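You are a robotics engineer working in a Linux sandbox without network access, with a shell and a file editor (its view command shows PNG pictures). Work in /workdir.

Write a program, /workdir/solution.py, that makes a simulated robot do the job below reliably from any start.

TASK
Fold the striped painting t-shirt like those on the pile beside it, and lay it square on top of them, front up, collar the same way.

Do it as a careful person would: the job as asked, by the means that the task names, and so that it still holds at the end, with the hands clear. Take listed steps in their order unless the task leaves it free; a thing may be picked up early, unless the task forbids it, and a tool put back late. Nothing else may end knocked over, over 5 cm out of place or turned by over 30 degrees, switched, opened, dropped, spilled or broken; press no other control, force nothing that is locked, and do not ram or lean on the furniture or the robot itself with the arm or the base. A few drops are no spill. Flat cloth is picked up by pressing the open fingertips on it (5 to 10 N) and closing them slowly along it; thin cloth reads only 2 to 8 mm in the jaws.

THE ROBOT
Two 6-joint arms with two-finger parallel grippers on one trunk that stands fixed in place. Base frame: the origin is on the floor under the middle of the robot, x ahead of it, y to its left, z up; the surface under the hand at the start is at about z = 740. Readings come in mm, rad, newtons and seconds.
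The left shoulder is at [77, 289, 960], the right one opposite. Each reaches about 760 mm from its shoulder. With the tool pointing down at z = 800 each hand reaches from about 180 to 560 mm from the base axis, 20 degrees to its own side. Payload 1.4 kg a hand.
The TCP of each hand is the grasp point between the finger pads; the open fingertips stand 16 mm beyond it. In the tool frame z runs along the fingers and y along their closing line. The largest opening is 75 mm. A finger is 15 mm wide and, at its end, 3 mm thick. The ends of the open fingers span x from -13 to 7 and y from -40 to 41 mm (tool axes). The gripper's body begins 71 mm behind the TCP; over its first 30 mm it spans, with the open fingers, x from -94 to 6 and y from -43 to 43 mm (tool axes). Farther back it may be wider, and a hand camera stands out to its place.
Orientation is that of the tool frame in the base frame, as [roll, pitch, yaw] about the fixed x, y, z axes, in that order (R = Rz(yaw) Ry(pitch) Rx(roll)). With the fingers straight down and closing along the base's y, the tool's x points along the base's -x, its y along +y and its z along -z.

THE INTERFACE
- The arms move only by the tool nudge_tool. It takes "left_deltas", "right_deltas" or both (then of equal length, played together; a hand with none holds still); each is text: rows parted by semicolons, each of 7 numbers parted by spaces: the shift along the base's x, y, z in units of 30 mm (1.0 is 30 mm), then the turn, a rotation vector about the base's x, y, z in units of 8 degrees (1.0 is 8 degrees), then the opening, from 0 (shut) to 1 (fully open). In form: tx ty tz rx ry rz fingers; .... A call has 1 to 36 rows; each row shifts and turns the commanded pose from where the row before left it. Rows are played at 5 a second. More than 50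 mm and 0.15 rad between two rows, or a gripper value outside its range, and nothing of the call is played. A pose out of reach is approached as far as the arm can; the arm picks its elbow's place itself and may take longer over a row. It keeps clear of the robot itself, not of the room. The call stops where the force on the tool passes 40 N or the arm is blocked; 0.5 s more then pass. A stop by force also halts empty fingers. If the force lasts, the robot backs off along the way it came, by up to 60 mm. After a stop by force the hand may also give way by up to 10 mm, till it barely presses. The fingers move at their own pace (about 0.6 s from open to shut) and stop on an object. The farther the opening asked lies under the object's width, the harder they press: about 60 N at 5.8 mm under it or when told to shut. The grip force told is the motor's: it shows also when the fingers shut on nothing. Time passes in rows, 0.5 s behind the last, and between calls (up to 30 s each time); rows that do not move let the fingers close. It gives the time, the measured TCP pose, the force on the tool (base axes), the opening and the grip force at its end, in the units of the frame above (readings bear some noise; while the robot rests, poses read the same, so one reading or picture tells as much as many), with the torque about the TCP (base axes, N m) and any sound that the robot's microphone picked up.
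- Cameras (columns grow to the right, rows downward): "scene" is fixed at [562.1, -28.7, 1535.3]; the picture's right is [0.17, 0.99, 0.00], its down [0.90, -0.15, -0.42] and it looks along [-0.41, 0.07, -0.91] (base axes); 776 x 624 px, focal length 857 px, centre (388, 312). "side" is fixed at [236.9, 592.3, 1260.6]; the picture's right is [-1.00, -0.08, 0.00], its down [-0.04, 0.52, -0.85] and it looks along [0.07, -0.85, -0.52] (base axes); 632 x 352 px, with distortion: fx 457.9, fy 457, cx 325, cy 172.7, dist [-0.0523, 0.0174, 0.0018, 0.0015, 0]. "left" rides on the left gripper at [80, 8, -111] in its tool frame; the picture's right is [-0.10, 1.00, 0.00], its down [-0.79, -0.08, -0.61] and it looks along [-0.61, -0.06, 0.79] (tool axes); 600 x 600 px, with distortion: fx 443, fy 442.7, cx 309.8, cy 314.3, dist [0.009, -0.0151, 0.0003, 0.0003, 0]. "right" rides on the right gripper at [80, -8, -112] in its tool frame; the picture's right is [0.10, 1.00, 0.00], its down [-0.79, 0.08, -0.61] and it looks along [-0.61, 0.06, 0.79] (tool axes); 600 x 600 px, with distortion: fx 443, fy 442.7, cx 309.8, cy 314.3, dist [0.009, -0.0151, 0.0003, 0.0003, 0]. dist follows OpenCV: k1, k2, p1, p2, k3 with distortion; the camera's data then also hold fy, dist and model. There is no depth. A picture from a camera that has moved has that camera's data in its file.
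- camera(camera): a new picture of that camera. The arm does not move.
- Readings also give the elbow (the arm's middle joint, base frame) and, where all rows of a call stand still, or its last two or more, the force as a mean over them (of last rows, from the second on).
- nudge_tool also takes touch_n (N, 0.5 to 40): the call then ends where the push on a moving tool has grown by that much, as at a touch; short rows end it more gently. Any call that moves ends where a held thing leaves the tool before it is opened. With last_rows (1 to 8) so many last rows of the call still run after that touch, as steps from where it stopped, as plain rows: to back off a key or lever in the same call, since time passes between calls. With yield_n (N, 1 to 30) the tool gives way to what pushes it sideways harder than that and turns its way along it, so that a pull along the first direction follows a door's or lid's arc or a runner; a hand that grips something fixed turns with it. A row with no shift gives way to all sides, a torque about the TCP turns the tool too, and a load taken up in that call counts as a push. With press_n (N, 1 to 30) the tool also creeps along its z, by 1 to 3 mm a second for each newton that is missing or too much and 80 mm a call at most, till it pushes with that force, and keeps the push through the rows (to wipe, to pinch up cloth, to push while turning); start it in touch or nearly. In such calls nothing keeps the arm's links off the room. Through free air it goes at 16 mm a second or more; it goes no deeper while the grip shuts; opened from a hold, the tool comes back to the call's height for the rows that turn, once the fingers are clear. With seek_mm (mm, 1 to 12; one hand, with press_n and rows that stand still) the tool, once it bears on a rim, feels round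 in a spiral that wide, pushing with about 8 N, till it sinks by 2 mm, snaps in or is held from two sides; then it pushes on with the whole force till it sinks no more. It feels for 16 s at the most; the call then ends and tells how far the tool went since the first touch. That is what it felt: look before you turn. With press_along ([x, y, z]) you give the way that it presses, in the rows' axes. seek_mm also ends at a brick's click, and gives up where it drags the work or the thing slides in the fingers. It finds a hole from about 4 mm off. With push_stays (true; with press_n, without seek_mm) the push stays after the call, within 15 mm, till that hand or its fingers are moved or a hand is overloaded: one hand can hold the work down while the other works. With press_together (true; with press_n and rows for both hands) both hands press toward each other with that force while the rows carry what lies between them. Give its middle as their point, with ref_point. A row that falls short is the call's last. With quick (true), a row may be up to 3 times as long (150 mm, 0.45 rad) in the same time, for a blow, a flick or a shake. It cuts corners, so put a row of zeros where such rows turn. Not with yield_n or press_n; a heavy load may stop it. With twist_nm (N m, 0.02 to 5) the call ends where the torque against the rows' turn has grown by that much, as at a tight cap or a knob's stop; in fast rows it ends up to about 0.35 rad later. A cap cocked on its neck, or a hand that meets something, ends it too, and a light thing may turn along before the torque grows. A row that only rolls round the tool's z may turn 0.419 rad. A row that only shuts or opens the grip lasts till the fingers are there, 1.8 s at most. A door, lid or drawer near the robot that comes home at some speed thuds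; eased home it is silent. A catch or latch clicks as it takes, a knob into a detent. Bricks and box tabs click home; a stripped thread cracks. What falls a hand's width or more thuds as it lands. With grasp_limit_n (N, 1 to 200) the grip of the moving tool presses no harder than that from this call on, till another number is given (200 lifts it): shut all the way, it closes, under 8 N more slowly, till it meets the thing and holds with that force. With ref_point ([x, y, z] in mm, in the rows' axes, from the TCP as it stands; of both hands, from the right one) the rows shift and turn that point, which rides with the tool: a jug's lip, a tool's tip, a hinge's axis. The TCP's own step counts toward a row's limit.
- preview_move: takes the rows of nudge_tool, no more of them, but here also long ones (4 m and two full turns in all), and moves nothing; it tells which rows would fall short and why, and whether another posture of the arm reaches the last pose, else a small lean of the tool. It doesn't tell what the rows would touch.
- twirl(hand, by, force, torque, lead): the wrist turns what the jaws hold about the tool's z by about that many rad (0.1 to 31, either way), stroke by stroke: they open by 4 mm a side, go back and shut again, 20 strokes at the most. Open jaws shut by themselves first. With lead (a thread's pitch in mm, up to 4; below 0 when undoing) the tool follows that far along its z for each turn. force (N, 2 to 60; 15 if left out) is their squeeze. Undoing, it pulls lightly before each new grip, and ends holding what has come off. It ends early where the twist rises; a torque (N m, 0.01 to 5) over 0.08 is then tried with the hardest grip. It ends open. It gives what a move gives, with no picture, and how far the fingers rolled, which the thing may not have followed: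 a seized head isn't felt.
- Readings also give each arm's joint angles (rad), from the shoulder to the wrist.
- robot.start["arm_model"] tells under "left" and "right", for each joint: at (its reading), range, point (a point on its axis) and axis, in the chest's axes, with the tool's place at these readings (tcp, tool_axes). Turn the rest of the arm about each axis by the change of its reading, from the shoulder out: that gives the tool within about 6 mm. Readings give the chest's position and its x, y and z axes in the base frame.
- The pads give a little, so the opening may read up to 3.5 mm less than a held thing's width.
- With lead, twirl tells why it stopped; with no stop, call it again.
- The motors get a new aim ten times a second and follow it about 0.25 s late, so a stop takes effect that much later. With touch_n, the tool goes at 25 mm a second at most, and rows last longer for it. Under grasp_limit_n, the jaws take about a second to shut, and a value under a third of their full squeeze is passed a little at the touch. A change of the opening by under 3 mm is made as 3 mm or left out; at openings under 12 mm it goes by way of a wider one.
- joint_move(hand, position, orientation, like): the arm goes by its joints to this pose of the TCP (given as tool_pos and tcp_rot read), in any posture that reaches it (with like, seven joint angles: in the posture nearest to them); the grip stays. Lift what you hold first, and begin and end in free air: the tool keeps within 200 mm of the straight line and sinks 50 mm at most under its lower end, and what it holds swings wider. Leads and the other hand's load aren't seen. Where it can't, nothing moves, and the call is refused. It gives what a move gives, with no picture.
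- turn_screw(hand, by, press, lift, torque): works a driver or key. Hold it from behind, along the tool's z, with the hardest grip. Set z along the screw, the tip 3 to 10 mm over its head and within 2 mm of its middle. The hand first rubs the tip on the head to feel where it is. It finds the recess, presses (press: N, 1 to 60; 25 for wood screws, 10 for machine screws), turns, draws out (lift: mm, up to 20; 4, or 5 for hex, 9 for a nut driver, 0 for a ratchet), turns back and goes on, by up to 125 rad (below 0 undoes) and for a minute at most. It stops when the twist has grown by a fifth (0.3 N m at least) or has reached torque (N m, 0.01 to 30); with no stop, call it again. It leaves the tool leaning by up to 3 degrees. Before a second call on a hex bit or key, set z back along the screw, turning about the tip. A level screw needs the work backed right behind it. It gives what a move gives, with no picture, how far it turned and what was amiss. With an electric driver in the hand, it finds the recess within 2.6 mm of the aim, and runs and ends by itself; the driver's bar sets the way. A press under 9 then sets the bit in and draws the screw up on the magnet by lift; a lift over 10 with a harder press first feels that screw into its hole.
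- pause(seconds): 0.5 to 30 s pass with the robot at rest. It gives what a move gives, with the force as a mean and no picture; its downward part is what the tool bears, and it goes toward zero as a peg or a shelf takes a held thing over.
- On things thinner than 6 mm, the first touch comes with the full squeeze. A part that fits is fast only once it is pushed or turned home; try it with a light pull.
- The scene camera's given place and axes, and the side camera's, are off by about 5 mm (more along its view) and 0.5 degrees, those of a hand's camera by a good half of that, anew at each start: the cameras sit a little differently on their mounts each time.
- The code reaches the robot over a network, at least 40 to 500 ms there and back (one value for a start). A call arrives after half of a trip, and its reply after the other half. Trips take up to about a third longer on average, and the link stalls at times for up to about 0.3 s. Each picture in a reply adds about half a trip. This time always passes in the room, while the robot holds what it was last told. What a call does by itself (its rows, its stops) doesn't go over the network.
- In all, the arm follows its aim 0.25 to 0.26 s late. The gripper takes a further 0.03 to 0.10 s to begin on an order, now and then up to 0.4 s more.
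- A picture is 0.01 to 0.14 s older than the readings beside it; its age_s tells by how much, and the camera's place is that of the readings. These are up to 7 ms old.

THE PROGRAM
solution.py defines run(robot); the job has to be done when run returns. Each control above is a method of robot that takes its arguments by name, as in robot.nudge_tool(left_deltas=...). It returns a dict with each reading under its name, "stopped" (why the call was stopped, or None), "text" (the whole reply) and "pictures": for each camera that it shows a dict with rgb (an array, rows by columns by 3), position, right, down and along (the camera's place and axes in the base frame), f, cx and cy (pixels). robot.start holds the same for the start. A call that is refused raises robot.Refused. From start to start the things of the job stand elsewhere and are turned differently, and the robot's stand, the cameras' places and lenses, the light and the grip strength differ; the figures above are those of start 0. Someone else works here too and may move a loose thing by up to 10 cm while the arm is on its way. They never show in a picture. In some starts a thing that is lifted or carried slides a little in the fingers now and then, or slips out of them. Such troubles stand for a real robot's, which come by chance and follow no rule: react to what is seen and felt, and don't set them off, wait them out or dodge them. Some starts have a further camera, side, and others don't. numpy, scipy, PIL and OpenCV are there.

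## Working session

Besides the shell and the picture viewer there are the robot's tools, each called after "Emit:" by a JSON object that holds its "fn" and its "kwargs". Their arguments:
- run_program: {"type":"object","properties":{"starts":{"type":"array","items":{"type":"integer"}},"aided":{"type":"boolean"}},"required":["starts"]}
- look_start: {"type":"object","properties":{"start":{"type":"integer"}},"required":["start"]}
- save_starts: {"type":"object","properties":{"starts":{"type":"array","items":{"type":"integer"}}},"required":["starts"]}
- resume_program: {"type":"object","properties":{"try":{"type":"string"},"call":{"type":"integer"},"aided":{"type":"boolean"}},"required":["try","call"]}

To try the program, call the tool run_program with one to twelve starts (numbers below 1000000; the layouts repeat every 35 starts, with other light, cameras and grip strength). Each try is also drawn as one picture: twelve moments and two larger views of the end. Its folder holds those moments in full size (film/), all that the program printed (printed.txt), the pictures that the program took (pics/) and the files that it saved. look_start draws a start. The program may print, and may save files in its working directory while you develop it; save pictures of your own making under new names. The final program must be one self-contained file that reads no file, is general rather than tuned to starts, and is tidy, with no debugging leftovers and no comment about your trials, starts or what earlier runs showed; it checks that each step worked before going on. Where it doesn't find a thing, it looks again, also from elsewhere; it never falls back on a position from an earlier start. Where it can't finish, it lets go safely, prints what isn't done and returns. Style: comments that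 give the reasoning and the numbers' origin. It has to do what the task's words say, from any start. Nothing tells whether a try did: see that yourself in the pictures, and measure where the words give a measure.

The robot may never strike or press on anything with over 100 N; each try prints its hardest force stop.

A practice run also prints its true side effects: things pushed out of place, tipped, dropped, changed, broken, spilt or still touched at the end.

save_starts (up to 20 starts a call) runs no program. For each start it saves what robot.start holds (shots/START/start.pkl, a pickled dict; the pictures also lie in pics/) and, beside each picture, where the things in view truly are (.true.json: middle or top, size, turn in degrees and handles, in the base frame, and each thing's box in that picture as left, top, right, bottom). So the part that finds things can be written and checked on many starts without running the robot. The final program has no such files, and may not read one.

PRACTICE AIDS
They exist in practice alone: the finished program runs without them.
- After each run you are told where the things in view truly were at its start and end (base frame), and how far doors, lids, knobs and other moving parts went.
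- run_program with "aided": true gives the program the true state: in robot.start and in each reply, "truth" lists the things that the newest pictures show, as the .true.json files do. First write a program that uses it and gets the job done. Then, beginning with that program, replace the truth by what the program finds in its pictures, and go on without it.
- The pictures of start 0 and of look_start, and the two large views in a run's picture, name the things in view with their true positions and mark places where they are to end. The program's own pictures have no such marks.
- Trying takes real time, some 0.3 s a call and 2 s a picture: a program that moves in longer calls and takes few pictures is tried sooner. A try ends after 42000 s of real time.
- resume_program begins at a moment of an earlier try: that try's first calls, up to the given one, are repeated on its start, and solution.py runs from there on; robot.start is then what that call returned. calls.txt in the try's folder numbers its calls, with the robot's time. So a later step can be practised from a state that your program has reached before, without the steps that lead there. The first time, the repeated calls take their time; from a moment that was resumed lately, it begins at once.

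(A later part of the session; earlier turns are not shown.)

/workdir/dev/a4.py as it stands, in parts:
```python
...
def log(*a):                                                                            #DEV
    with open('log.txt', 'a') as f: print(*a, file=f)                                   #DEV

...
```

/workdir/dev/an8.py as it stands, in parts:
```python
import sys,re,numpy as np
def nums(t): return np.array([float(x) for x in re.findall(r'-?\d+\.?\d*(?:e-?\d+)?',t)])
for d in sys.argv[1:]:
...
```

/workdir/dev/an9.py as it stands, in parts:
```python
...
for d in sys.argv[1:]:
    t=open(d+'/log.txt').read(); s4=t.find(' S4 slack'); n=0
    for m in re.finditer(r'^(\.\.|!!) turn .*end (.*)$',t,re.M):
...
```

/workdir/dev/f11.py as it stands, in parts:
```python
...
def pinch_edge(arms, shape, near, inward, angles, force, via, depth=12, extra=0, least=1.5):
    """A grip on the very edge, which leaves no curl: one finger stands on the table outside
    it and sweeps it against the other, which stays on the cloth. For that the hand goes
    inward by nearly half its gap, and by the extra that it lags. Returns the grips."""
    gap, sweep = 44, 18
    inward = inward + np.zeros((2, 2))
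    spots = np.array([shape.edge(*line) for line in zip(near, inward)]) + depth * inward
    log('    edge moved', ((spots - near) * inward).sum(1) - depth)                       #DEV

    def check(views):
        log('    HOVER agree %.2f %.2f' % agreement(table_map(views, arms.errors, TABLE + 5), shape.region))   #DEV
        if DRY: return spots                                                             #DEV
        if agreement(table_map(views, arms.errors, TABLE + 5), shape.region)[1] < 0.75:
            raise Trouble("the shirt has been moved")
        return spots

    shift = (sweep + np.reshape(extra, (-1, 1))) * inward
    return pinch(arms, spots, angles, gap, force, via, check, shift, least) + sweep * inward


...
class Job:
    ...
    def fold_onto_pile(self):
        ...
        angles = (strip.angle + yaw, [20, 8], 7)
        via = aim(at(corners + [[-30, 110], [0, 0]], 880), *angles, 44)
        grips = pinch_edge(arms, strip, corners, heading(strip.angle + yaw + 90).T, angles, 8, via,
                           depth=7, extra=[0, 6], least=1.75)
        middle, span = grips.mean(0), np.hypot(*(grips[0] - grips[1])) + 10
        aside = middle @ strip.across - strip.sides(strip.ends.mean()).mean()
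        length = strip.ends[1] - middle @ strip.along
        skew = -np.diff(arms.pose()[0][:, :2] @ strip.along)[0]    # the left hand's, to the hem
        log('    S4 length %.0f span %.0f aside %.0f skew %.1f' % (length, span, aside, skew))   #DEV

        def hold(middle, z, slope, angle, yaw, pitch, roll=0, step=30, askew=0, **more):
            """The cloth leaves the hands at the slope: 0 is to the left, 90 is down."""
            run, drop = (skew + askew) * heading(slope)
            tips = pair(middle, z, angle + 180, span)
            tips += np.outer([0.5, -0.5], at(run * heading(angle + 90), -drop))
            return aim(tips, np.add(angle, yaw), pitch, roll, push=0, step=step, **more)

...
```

View /tmp/a.png

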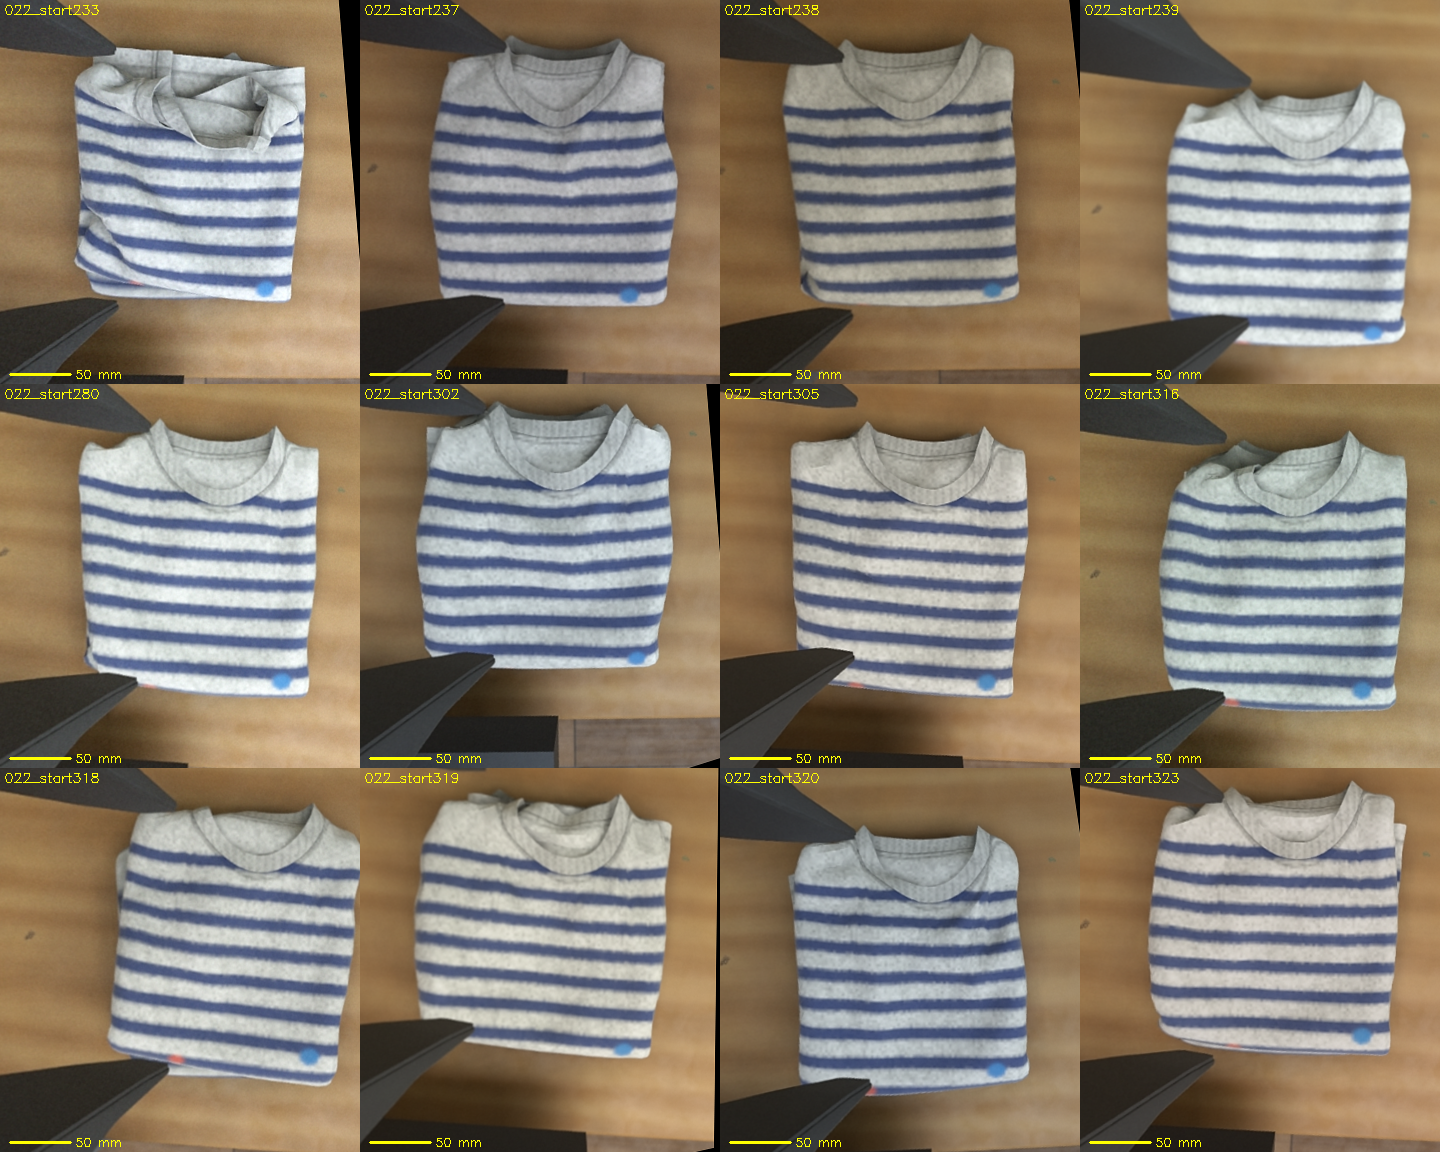

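View /workdir/runs/022_start233/film.png

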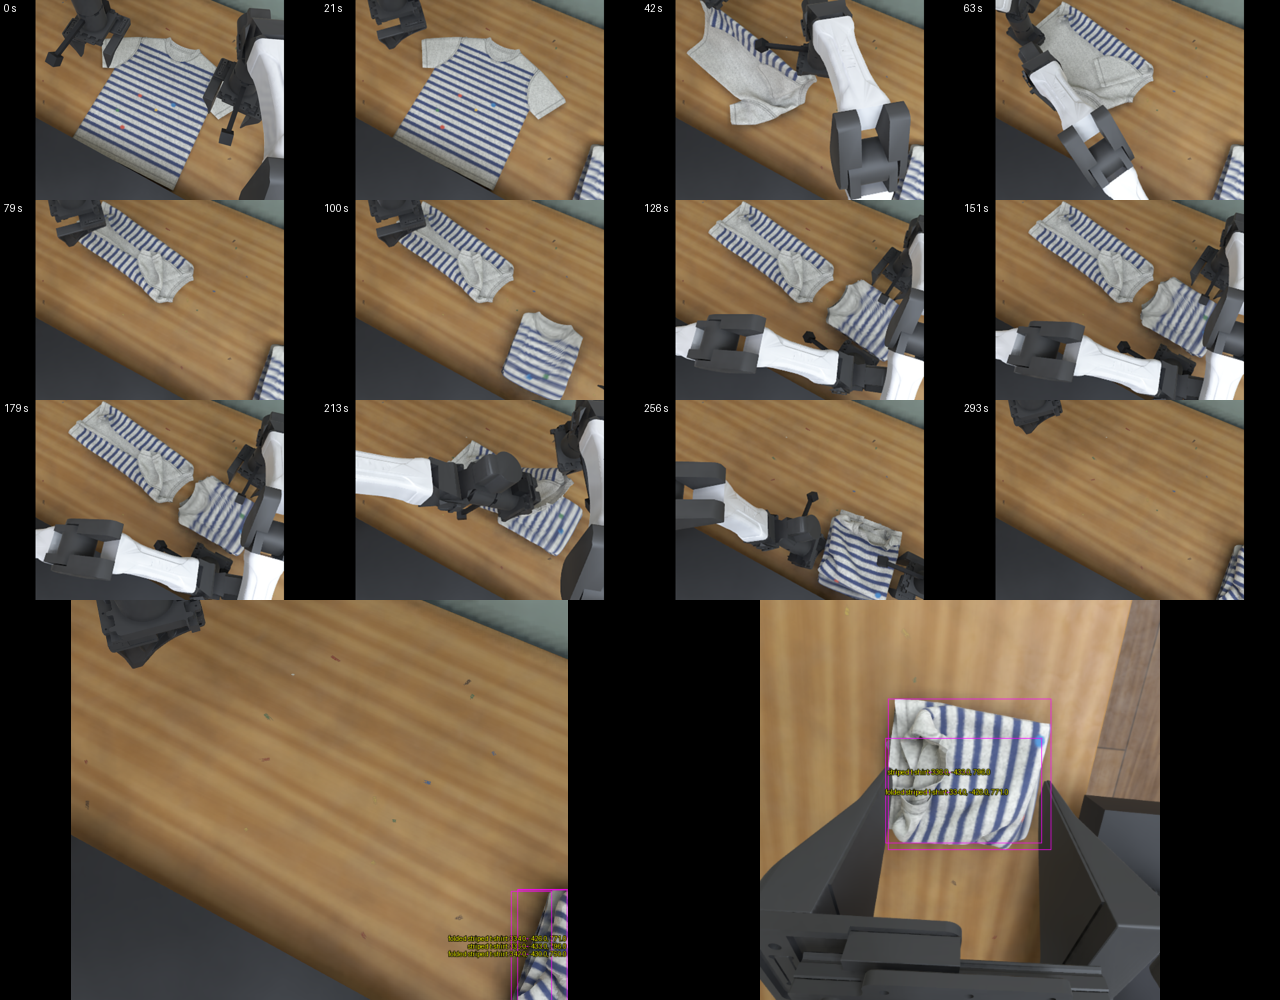

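```bash
cd /workdir; cat > /tmp/h3.py <<'E'
import glob,re,numpy as np,sys,cv2,os
num=lambda s:[float(x) for x in re.findall(r'-?\d+\.?\d*',s)]
ims=[]
for d in sorted(sum([glob.glob(p) for p in sys.argv[1:]],[])):
    L=open(d+'/log.txt').read().split('\n')
    i=max(k for k,l in enumerate(L) if 'edge moved' in l)
    em=num(L[i]); pin=[num(l) for l in L[i:] if l.startswith('    pinch')][0]
    g=[num(l) for l in L[i:] if 'GRIP' in l]
    s4=[num(l)[1:] for l in L[i:] if 'S4 length' in l][0]
    hem=[num(l) for l in L[i:] if 'HEM' in l][0]
    sh=[l for l in L[:i] if 'SHAPE' in l][-1]; v=num(sh)
    print(d[5:8],d[-3:],'moved',em,'grip',[x[:2] for x in g],'lag',g[-1][2:],'len/span/aside/skew',s4,'hem',hem[0]-hem[1],hem[2],'end0 %.0f corners'%v[1],np.round(np.array(v[3:7])-[0,v[1],0,v[1]]))
    f=sorted(glob.glob(d+'/top*_shape.png'))[-1]; im=cv2.imread(f); H,W=im.shape[:2]
    px=lambda x,y:(int(W-1-(y+720)),int(H-1-(x-130)))
    c=px((pin[0]+pin[2])/2,(pin[1]+pin[3])/2)
    t=cv2.resize(im[max(c[1]-120,0):c[1]+120,c[0]-110:c[0]+60],None,fx=1.5,fy=1.5,interpolation=cv2.INTER_CUBIC)
    for k in(0,2):
        p=px(pin[k],pin[k+1]); cv2.circle(t,(int((p[0]-c[0]+110)*1.5),int((p[1]-max(c[1]-120,0))*1.5)),3,(0,0,255),-1)
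    cv2.putText(t,d[-12:],(4,14),0,0.45,(0,255,255),1); ims.append(cv2.resize(t,(255,360)))
while len(ims)%6: ims.append(0*ims[0])
cv2.imwrite('/tmp/b.png',np.vstack([np.hstack(ims[i:i+6]) for i in range(0,len(ims),6)]))
E
python3 /tmp/h3.py 'runs/019_*' 'runs/020_*' >/tmp/o.txt; cat /tmp/o.txt; python3 /tmp/h3.py 'runs/022_*'
```

```text
019 227 moved [11.0, 11.0] grip [[3.0, 1.5]] lag [6.5, 3.2, -9.1, 10.8] len/span/aside/skew [406.0, 126.0, 2.0, 2.7] hem -5.0 20.0 end0 56 corners [377.  14. 542.  10.]
019 229 moved [8.0, 13.0] grip [[3.3, 3.0]] lag [6.9, 4.8, -3.6, 6.0] len/span/aside/skew [396.0, 137.0, -3.0, -6.0] hem 10.0 -4.0 end0 74 corners [372.  14. 547.  18.]
019 233 moved [11.0, 13.0] grip [[3.0, 3.0]] lag [3.9, 5.7, -4.4, 7.6] len/span/aside/skew [391.0, 140.0, -4.0, -2.5] hem -7.0 -9.0 end0 54 corners [371.  20. 552.  19.]
019 235 moved [12.0, 8.0] grip [[2.5, 0.0], [2.5, 2.9]] lag [2.3, 7.6, -1.5, 1.5] len/span/aside/skew [401.0, 138.0, 1.0, -5.1] hem 1.0 -11.0 end0 73 corners [366.  20. 542.  14.]
019 236 moved [9.0, 14.0] grip [[3.2, 3.2]] lag [0.7, 3.8, -1.0, 4.6] len/span/aside/skew [397.0, 134.0, -2.0, -4.5] hem -1.0 -3.0 end0 66 corners [370.  17. 544.  15.]
019 237 moved [14.0, 7.0] grip [[2.5, 2.9]] lag [9.5, 4.9, -5.8, 6.0] len/span/aside/skew [398.0, 145.0, -1.0, 1.6] hem 7.0 -4.0 end0 59 corners [357.  25. 541.  20.]
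019 238 moved [12.0, 13.0] grip [[3.6, 3.1]] lag [1.9, 7.3, -1.8, 7.4] len/span/aside/skew [391.0, 140.0, -2.0, -2.8] hem -3.0 -13.0 end0 62 corners [363.  20. 544.  20.]
019 239 moved [11.0, 10.0] grip [[2.9, 3.2]] lag [3.5, 5.2, -7.8, 6.3] len/span/aside/skew [398.0, 141.0, -1.0, -1.9] hem 4.0 10.0 end0 60 corners [355.  19. 535.  14.]
019 241 moved [9.0, 13.0] grip [[3.2, 2.7]] lag [5.0, 4.8, -4.6, 8.7] len/span/aside/skew [395.0, 135.0, -1.0, -2.6] hem 14.0 3.0 end0 74 corners [367.  16. 541.  20.]
019 243 moved [9.0, 12.0] grip [[2.8, 4.8]] lag [2.6, 7.6, -4.0, 7.6] len/span/aside/skew [397.0, 151.0, -3.0, -4.9] hem 3.0 -11.0 end0 71 corners [352.  20. 542.  20.]
019 248 moved [10.0, 12.0] grip [[2.7, 3.1]] lag [3.9, 3.7, -3.5, 5.6] len/span/aside/skew [395.0, 145.0, 1.0, -2.3] hem 6.0 -17.0 end0 44 corners [364.  22. 549.  19.]
019 256 moved [10.0, 11.0] grip [[2.4, 2.1]] lag [4.6, 3.9, -5.4, 12.2] len/span/aside/skew [404.0, 135.0, 2.0, 4.1] hem 1.0 6.0 end0 56 corners [373.  16. 546.  11.]
020 262 moved [6.0, 9.0] grip [[3.1, 2.6]] lag [4.2, 5.6, -5.5, 8.8] len/span/aside/skew [399.0, 141.0, 2.0, -4.8] hem 2.0 15.0 end0 68 corners [366.  17. 542.  14.]
020 276 moved [7.0, 8.0] grip [[3.1, 2.9]] lag [3.6, 5.2, -5.5, 7.9] len/span/aside/skew [400.0, 139.0, 2.0, -3.6] hem 1.0 17.0 end0 52 corners [370.  20. 543.  18.]
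020 280 moved [8.0, 8.0] grip [[3.4, 2.7]] lag [1.5, 7.0, -5.1, 10.6] len/span/aside/skew [400.0, 147.0, 0.0, -1.3] hem 11.0 18.0 end0 59 corners [367.  20. 549.  12.]
020 281 moved [7.0, 6.0] grip [[3.1, 2.8]] lag [2.3, 4.8, -6.7, 9.6] len/span/aside/skew [398.0, 146.0, -0.0, 0.2] hem -2.0 1.0 end0 52 corners [368.  21. 548.  18.]
020 282 moved [6.0, 9.0] grip [[3.5, 2.9]] lag [5.4, 4.1, -6.1, 9.8] len/span/aside/skew [401.0, 137.0, -0.0, -2.5] hem 13.0 6.0 end0 62 corners [376.  15. 548.  14.]
020 284 moved [7.0, 9.0] grip [[4.0, 2.9]] lag [3.3, 5.1, -4.4, 7.4] len/span/aside/skew [389.0, 142.0, -1.0, -4.3] hem -10.0 -2.0 end0 66 corners [375.  21. 552.  24.]
020 287 moved [11.0, 8.0] grip [[4.2, 3.1]] lag [4.4, 5.1, -5.7, 10.1] len/span/aside/skew [384.0, 139.0, -1.0, 1.5] hem 12.0 3.0 end0 58 corners [367.  27. 544.  19.]
020 288 moved [9.0, 6.0] grip [[3.2, 3.1]] lag [4.6, 8.2, -6.3, 9.6] len/span/aside/skew [396.0, 151.0, -1.0, -2.5] hem -7.0 7.0 end0 75 corners [352.  25. 538.  16.]
020 293 moved [10.0, 7.0] grip [[3.5, 2.6]] lag [4.8, 6.3, -6.6, 9.3] len/span/aside/skew [391.0, 144.0, 2.0, -0.8] hem 14.0 24.0 end0 51 corners [366.  21. 546.  14.]
020 302 moved [9.0, 7.0] grip [[3.0, 2.5]] lag [3.5, 4.8, -6.3, 13.3] len/span/aside/skew [399.0, 147.0, 2.0, 4.0] hem 0.0 -0.0 end0 61 corners [358.  26. 541.  16.]
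020 304 moved [9.0, 7.0] grip [[3.4, 2.9]] lag [6.6, 2.9, -4.9, 6.4] len/span/aside/skew [395.0, 145.0, -1.0, -1.4] hem 1.0 4.0 end0 64 corners [363.  21. 544.  14.]
020 305 moved [7.0, 8.0] grip [[4.3, 4.2]] lag [5.3, 7.0, -4.8, 10.9] len/span/aside/skew [399.0, 140.0, -1.0, -2.4] hem 1.0 -4.0 end0 64 corners [373.  17. 548.  12.]
022 233 moved [14.0, 9.0] grip [[4.1, 3.5]] lag [4.5, 4.9, -6.2, 9.0] len/span/aside/skew [390.0, 138.0, -4.0, -4.2] hem -3.0 -5.0 end0 63 corners [372.  25. 550.  20.]
022 237 moved [8.0, 6.0] grip [[2.9, 0.0], [2.9, 0.0], [2.9, 2.2]] lag [5.3, 4.0, -3.6, 2.2] len/span/aside/skew [402.0, 143.0, 0.0, -12.0] hem 7.0 21.0 end0 61 corners [364.  17. 541.  20.]
022 238 moved [12.0, 6.0] grip [[3.1, 2.6]] lag [2.1, 4.5, -7.0, 8.4] len/span/aside/skew [401.0, 143.0, 1.0, -3.5] hem 0.0 2.0 end0 66 corners [364.  20. 544.  15.]
022 239 moved [10.0, 9.0] grip [[2.5, 2.7]] lag [4.0, 4.8, -8.3, 7.2] len/span/aside/skew [400.0, 143.0, 4.0, -9.6] hem 1.0 -1.0 end0 70 corners [356.  17. 537.  13.]
022 280 moved [11.0, 8.0] grip [[3.2, 3.4]] lag [0.8, 6.1, -6.1, 10.9] len/span/aside/skew [396.0, 146.0, 2.0, -4.2] hem 13.0 20.0 end0 59 corners [363.  20. 546.  14.]
022 302 moved [14.0, 4.0] grip [[6.4, 1.8]] lag [0.0, 2.2, -8.3, 15.2] len/span/aside/skew [399.0, 143.0, 3.0, 8.4] hem 7.0 2.0 end0 58 corners [357.  26. 537.  18.]
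022 305 moved [9.0, 7.0] grip [[3.6, 2.5]] lag [3.3, 5.0, -6.3, 10.4] len/span/aside/skew [400.0, 142.0, 2.0, -5.3] hem 12.0 18.0 end0 72 corners [365.  16. 543.  13.]
022 316 moved [9.0, 11.0] grip [[3.2, 2.5]] lag [1.3, 4.5, -6.6, 9.2] len/span/aside/skew [398.0, 136.0, 2.0, -8.1] hem 4.0 19.0 end0 60 corners [377.  13. 551.  22.]
022 318 moved [10.0, 10.0] grip [[3.2, 2.9]] lag [3.0, 6.3, -4.5, 6.0] len/span/aside/skew [394.0, 143.0, 1.0, -11.5] hem 1.0 -2.0 end0 59 corners [370.  20. 551.  19.]
022 319 moved [16.0, 10.0] grip [[2.5, 3.2]] lag [8.8, 6.1, -5.5, 8.0] len/span/aside/skew [387.0, 137.0, 1.0, -6.6] hem -4.0 -18.0 end0 57 corners [369.  26. 548.  20.]
022 320 moved [9.0, 10.0] grip [[3.1, 2.6]] lag [3.7, 3.1, -3.7, 8.9] len/span/aside/skew [399.0, 140.0, -1.0, -6.5] hem -1.0 6.0 end0 75 corners [366.  18. 543.  16.]
022 323 moved [14.0, 7.0] grip [[5.3, 4.5]] lag [5.4, 5.3, -5.6, 8.8] len/span/aside/skew [391.0, 145.0, 1.0, -3.6] hem 5.0 -2.0 end0 63 corners [358.  22. 542.  16.]
```

View /tmp/b.png

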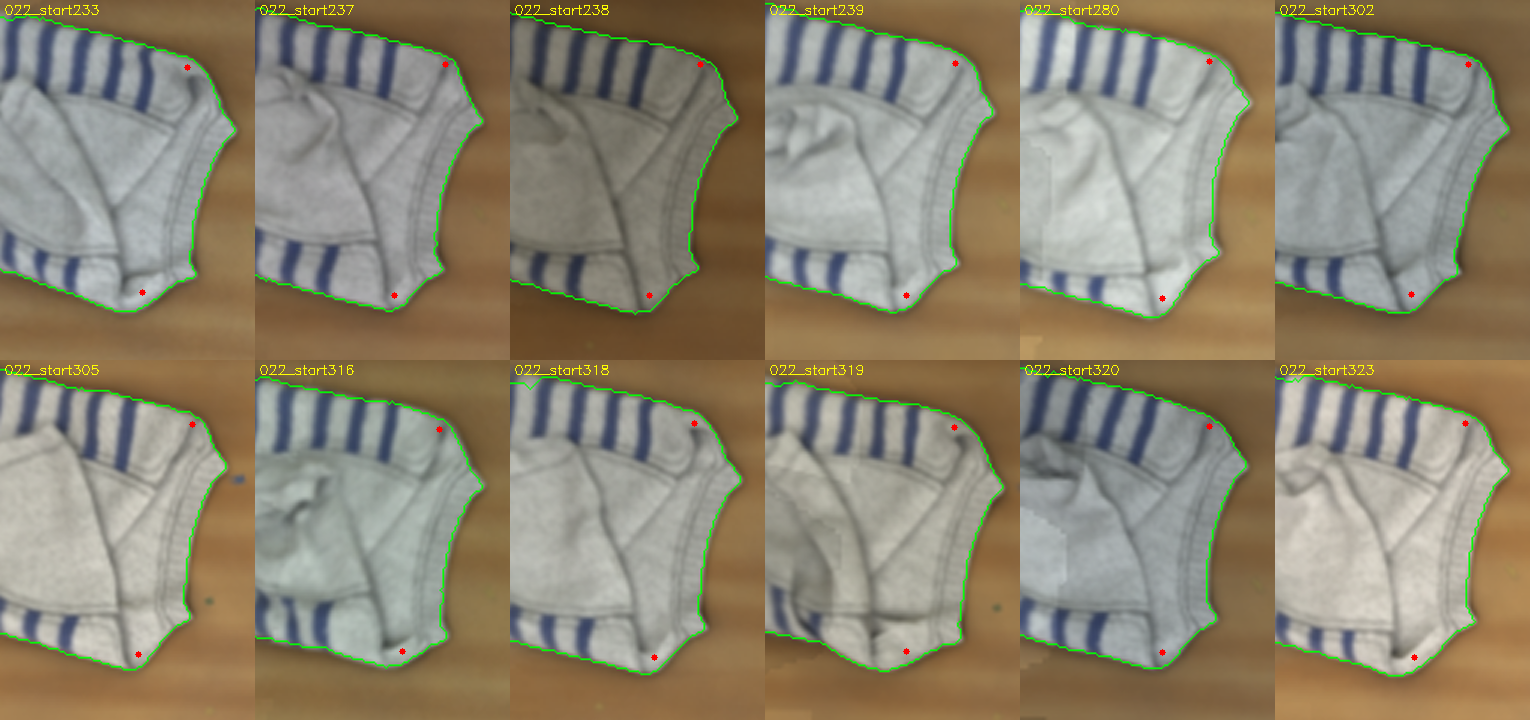

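```bash
cd /workdir; cat > /tmp/h4.py <<'E'
import glob,re,numpy as np,sys,cv2,os
num=lambda s:[float(x) for x in re.findall(r'-?\d+\.?\d*',s)]
ims=[]
for d in sorted(sum([glob.glob(p) for p in sys.argv[1:]],[])):
    L=open(d+'/log.txt').read().split('\n')
    i=max(k for k,l in enumerate(L) if l.startswith('    edges'))
    e=num(L[i]); pin=[num(l) for l in L[i:] if l.startswith('    pinch')][0]
    g=[num(l) for l in L[i:] if 'GRIP' in l][0]
    s0=num([l for l in L[:i] if 'SHAPE' in l][-1]); s1=num([l for l in L[i:] if 'SHAPE' in l][0])
    j=[k for k,l in enumerate(L) if l.startswith('[S3]')][0]; off=num(L[j+1])
    a=np.radians(s0[0]); al=np.array([-np.sin(a),np.cos(a)])
    print(d[5:8],d[-3:],'flaps',e[4:],'cuff from collar %.0f'%(np.array(e[2:4])@al-s0[1]),'grip',g[:2],'lagR',g[4:],'endoffR',off[3:6],'w before',s0[-5:],'after',s1[-5:],'ang %.0f %.0f'%(s0[0],s1[0]))
    row=[]
    for f in sorted(glob.glob(d+'/top*_shape.png'))[:2]:
        im=cv2.imread(f); H,W=im.shape[:2]
        px=lambda x,y:(int(W-1-(y+720)),int(H-1-(x-130)))
        if not row: cv2.circle(im,px(*pin[2:4]),3,(0,0,255),-1)
        c=px(610,260); row.append(im[c[1]:c[1]+370,c[0]:c[0]+310])
    t=np.vstack([row[0],row[1][:290]]); t=cv2.resize(t,None,fx=.82,fy=.82,interpolation=cv2.INTER_AREA)
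    cv2.putText(t,d[-12:],(4,14),0,0.45,(0,255,255),1); ims.append(t)
while len(ims)%6: ims.append(0*ims[0])
cv2.imwrite('/tmp/b.png',np.vstack([np.hstack(ims[i:i+6]) for i in range(0,len(ims),6)]))
E
python3 /tmp/h4.py 'runs/022_*'
```

```text
022 233 flaps [64.3, 143.3] cuff from collar 148 grip [3.5, 3.7] lagR [3.5, -5.0] endoffR [-4.9, 1.6, 1.8] w before [233.9, 323.0, 249.6, 248.3, 239.7] after [177.3, 172.2, 169.1, 180.4, 175.0] ang -13 -12
022 237 flaps [69.2, 153.8] cuff from collar 112 grip [4.3, 2.9] lagR [2.4, -4.9] endoffR [-3.4, 0.1, 0.4] w before [262.9, 327.6, 240.7, 253.1, 245.8] after [177.1, 175.7, 175.0, 181.1, 173.2] ang -14 -13
022 238 flaps [59.0, 147.4] cuff from collar 119 grip [3.1, 3.1] lagR [3.5, -4.4] endoffR [-2.2, 2.2, 5.0] w before [255.6, 324.7, 235.1, 243.0, 237.7] after [179.8, 175.1, 172.7, 184.8, 178.3] ang -13 -13
022 239 flaps [67.6, 152.2] cuff from collar 109 grip [2.7, 2.1] lagR [5.4, -4.9] endoffR [-3.6, 3.1, -0.0] w before [267.9, 323.0, 244.5, 249.3, 246.0] after [181.5, 178.3, 181.5, 186.4, 180.8] ang -14 -13
022 280 flaps [68.5, 143.9] cuff from collar 103 grip [3.1, 2.5] lagR [6.1, -4.0] endoffR [-5.1, 0.1, 1.9] w before [261.0, 313.1, 243.1, 249.5, 248.3] after [184.1, 184.3, 184.5, 186.6, 183.3] ang -13 -12
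022 302 flaps [58.6, 145.2] cuff from collar 135 grip [2.9, 2.4] lagR [3.0, -1.9] endoffR [-2.3, -0.2, -5.1] w before [235.1, 326.1, 232.5, 241.3, 235.3] after [179.6, 175.5, 171.6, 182.0, 178.1] ang -13 -13
022 305 flaps [67.5, 144.7] cuff from collar 104 grip [4.7, 4.2] lagR [4.4, -4.7] endoffR [-1.8, 0.6, 4.0] w before [265.6, 312.3, 238.1, 249.8, 247.5] after [178.0, 173.7, 175.6, 177.6, 174.7] ang -15 -14
022 316 flaps [65.4, 152.8] cuff from collar 111 grip [3.2, 2.8] lagR [5.1, -4.3] endoffR [-4.2, 2.8, 3.2] w before [246.9, 324.5, 250.3, 249.0, 239.9] after [172.8, 171.0, 174.5, 177.7, 169.6] ang -12 -12
022 318 flaps [67.5, 150.3] cuff from collar 119 grip [2.9, 2.5] lagR [3.6, -5.6] endoffR [-3.7, 2.4, 1.9] w before [254.7, 330.0, 247.8, 250.4, 250.0] after [181.5, 179.6, 171.8, 181.6, 178.5] ang -12 -12
022 319 flaps [72.2, 143.9] cuff from collar 142 grip [5.6, 3.9] lagR [2.3, -3.3] endoffR [-2.4, 1.3, 0.5] w before [245.9, 324.5, 236.1, 252.9, 250.2] after [178.8, 169.4, 169.3, 175.0, 171.9] ang -13 -12
022 320 flaps [66.2, 150.0] cuff from collar 109 grip [3.1, 2.4] lagR [4.1, -3.5] endoffR [-5.3, 3.7, 2.6] w before [265.8, 324.0, 249.8, 252.7, 233.8] after [176.8, 177.1, 180.4, 181.1, 163.0] ang -14 -13
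022 323 flaps [67.0, 145.5] cuff from collar 127 grip [3.1, 2.8] lagR [4.8, -6.1] endoffR [-4.4, 0.7, 1.7] w before [250.2, 327.6, 234.9, 249.4, 246.3] after [183.8, 179.9, 177.7, 182.7, 177.0] ang -13 -12
```

View /tmp/b.png

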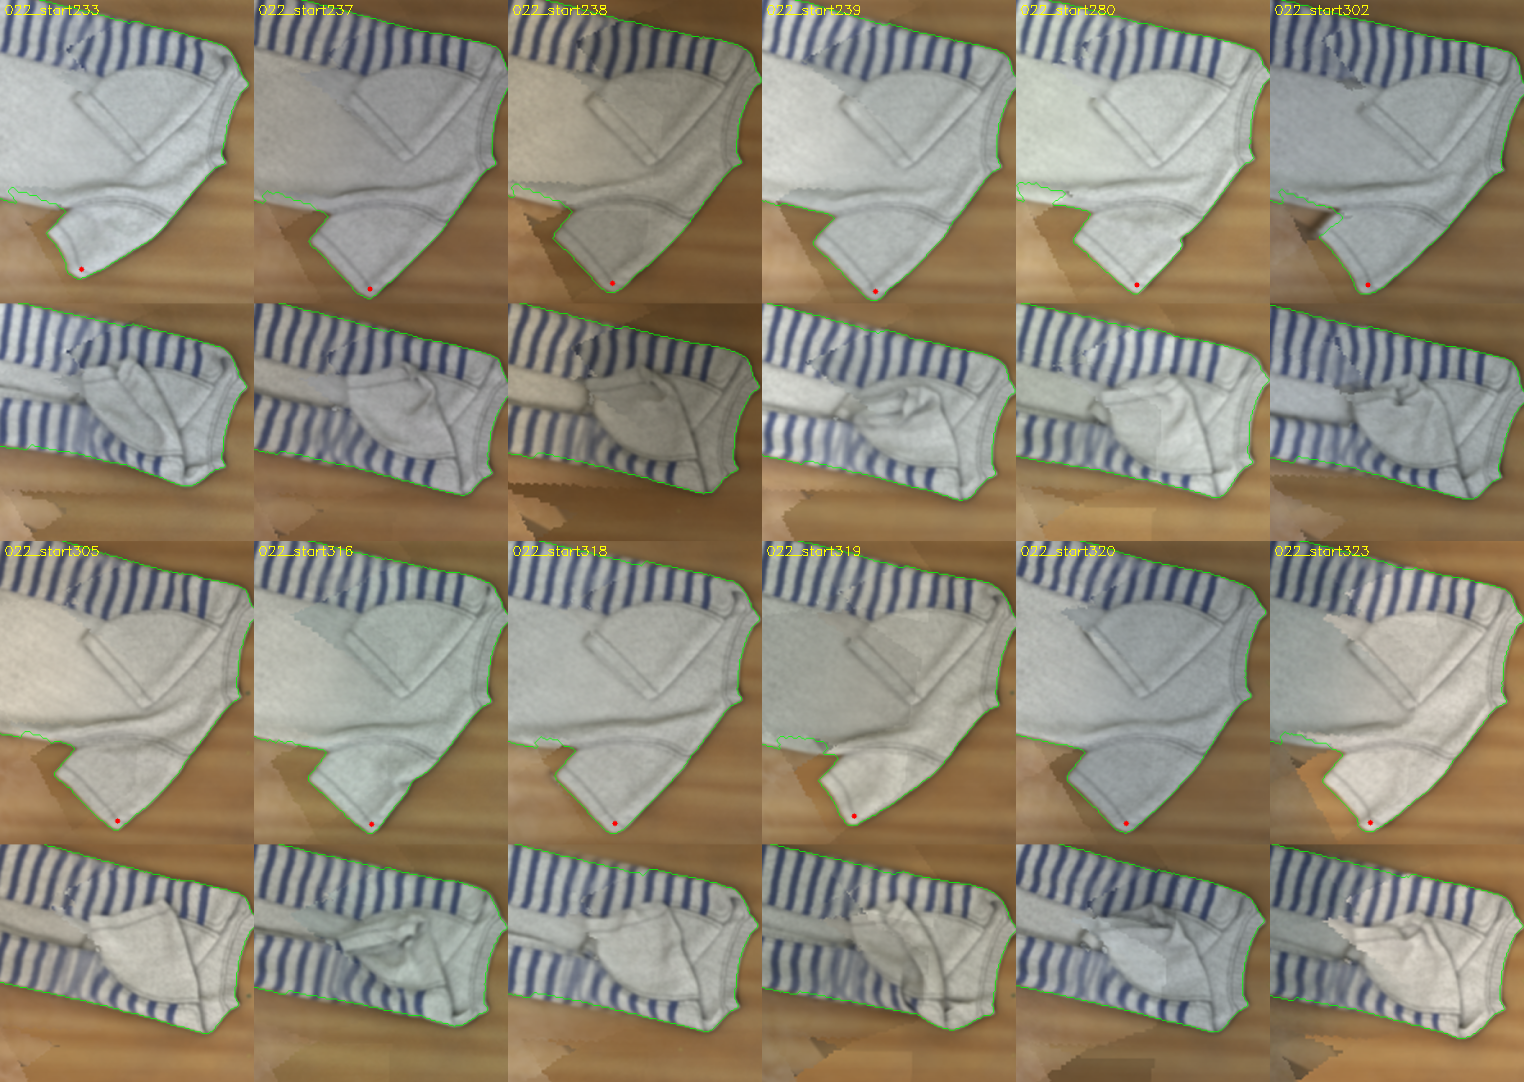

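```bash
cd /workdir; python3 /tmp/h4.py 'runs/019_*' 'runs/020_*' | cut -c1-60,130-260; python3 /tmp/h3.py 'runs/019_*' 'runs/020_*' >/dev/null; python3 -c "
import cv2; im=cv2.imread('/tmp/b.png'); cv2.imwrite('/tmp/b.png',cv2.resize(im,None,fx=.9,fy=.9,interpolation=cv2.INTER_AREA))"
```

```text
019 227 flaps [63.6, 143.9] cuff from collar 104 grip [3.0, .7, 230.8, 245.1, 244.9] after [164.9, 169.2, 166.8, 177.5, 182.5] ang -13 -13
019 229 flaps [71.4, 151.5] cuff from collar 134 grip [3.0, , 249.3, 256.6, 256.1] after [175.9, 175.1, 178.3, 176.4, 173.1] ang -14 -12
019 233 flaps [67.4, 148.5] cuff from collar 137 grip [3.2, , 236.0, 247.7, 242.3] after [181.6, 177.0, 173.4, 179.6, 174.6] ang -12 -11
019 235 flaps [66.9, 149.2] cuff from collar 103 grip [4.0, .2, 237.2, 248.0, 244.4] after [177.6, 170.3, 175.1, 178.0, 172.7] ang -14 -14
019 236 flaps [67.4, 147.3] cuff from collar 107 grip [2.6, , 239.3, 249.3, 244.3] after [174.7, 172.7, 177.4, 178.1, 169.2] ang -13 -12
019 237 flaps [67.7, 151.0] cuff from collar 111 grip [3.2, , 233.8, 248.5, 246.4] after [182.8, 178.7, 173.8, 170.6, 156.2] ang -14 -12
019 238 flaps [70.6, 144.5] cuff from collar 137 grip [2.9, , 230.0, 252.4, 252.3] after [181.5, 178.4, 173.9, 184.7, 182.0] ang -13 -12
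019 239 flaps [71.0, 150.6] cuff from collar 109 grip [2.5, 2, 243.9, 250.3, 247.1] after [179.4, 179.0, 182.7, 184.8, 179.4] ang -13 -12
019 241 flaps [80.9, 147.3] cuff from collar 133 grip [2.9, , 253.4, 262.6, 263.5] after [174.8, 173.1, 171.2, 176.2, 175.3] ang -15 -14
019 243 flaps [66.6, 148.3] cuff from collar 107 grip [2.8, , 250.8, 249.8, 246.0] after [189.0, 181.7, 183.6, 182.4, 174.2] ang -14 -13
019 248 flaps [66.0, 146.3] cuff from collar 126 grip [2.3, , 232.6, 253.4, 252.7] after [184.4, 184.0, 177.7, 188.3, 191.4] ang -12 -11
019 256 flaps [62.4, 149.0] cuff from collar 113 grip [4.9, , 233.6, 244.8, 239.0] after [172.8, 175.6, 176.5, 185.8, 179.9] ang -13 -12
020 262 flaps [69.0, 148.4] cuff from collar 108 grip [4.7, , 238.7, 249.9, 248.3] after [175.3, 176.7, 179.9, 184.7, 183.8] ang -14 -13
020 276 flaps [65.6, 147.9] cuff from collar 111 grip [4.1, , 243.4, 248.8, 245.9] after [173.3, 173.3, 177.1, 184.0, 178.4] ang -13 -13
020 280 flaps [69.5, 144.1] cuff from collar 107 grip [2.9, , 244.0, 251.5, 249.1] after [182.8, 182.3, 184.4, 186.3, 179.6] ang -13 -12
020 281 flaps [58.0, 148.2] cuff from collar 126 grip [2.8, , 241.3, 242.1, 236.3] after [179.3, 178.5, 174.1, 181.2, 173.0] ang -13 -11
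020 282 flaps [66.6, 148.8] cuff from collar 109 grip [3.2, , 248.2, 248.8, 244.3] after [171.7, 174.0, 174.8, 175.9, 168.3] ang -13 -12
020 284 flaps [61.3, 147.7] cuff from collar 145 grip [2.7, , 244.6, 248.5, 239.8] after [177.2, 173.7, 172.5, 183.2, 173.9] ang -12 -12
020 287 flaps [69.0, 142.6] cuff from collar 139 grip [2.9, 7, 249.7, 251.5, 250.0] after [176.1, 177.3, 175.3, 183.6, 178.5] ang -13 -11
020 288 flaps [63.1, 148.7] cuff from collar 121 grip [3.2, 0, 234.5, 248.6, 241.7] after [186.3, 181.1, 183.8, 184.3, 177.1] ang -15 -14
020 293 flaps [69.5, 143.5] cuff from collar 109 grip [2.9, , 244.7, 251.5, 250.0] after [178.6, 178.0, 178.5, 185.2, 182.9] ang -13 -12
020 302 flaps [57.8, 150.7] cuff from collar 128 grip [3.6, .1, 236.4, 242.4, 235.9] after [182.9, 181.1, 176.7, 187.5, 185.6] ang -13 -13
020 304 flaps [66.4, 144.4] cuff from collar 107 grip [3.2, , 242.6, 250.3, 246.5] after [180.7, 177.7, 174.8, 178.8, 171.8] ang -14 -13
020 305 flaps [68.2, 146.1] cuff from collar 108 grip [5.7, , 234.1, 248.8, 249.2] after [174.9, 172.8, 171.4, 170.8, 160.6] ang -13 -12
```

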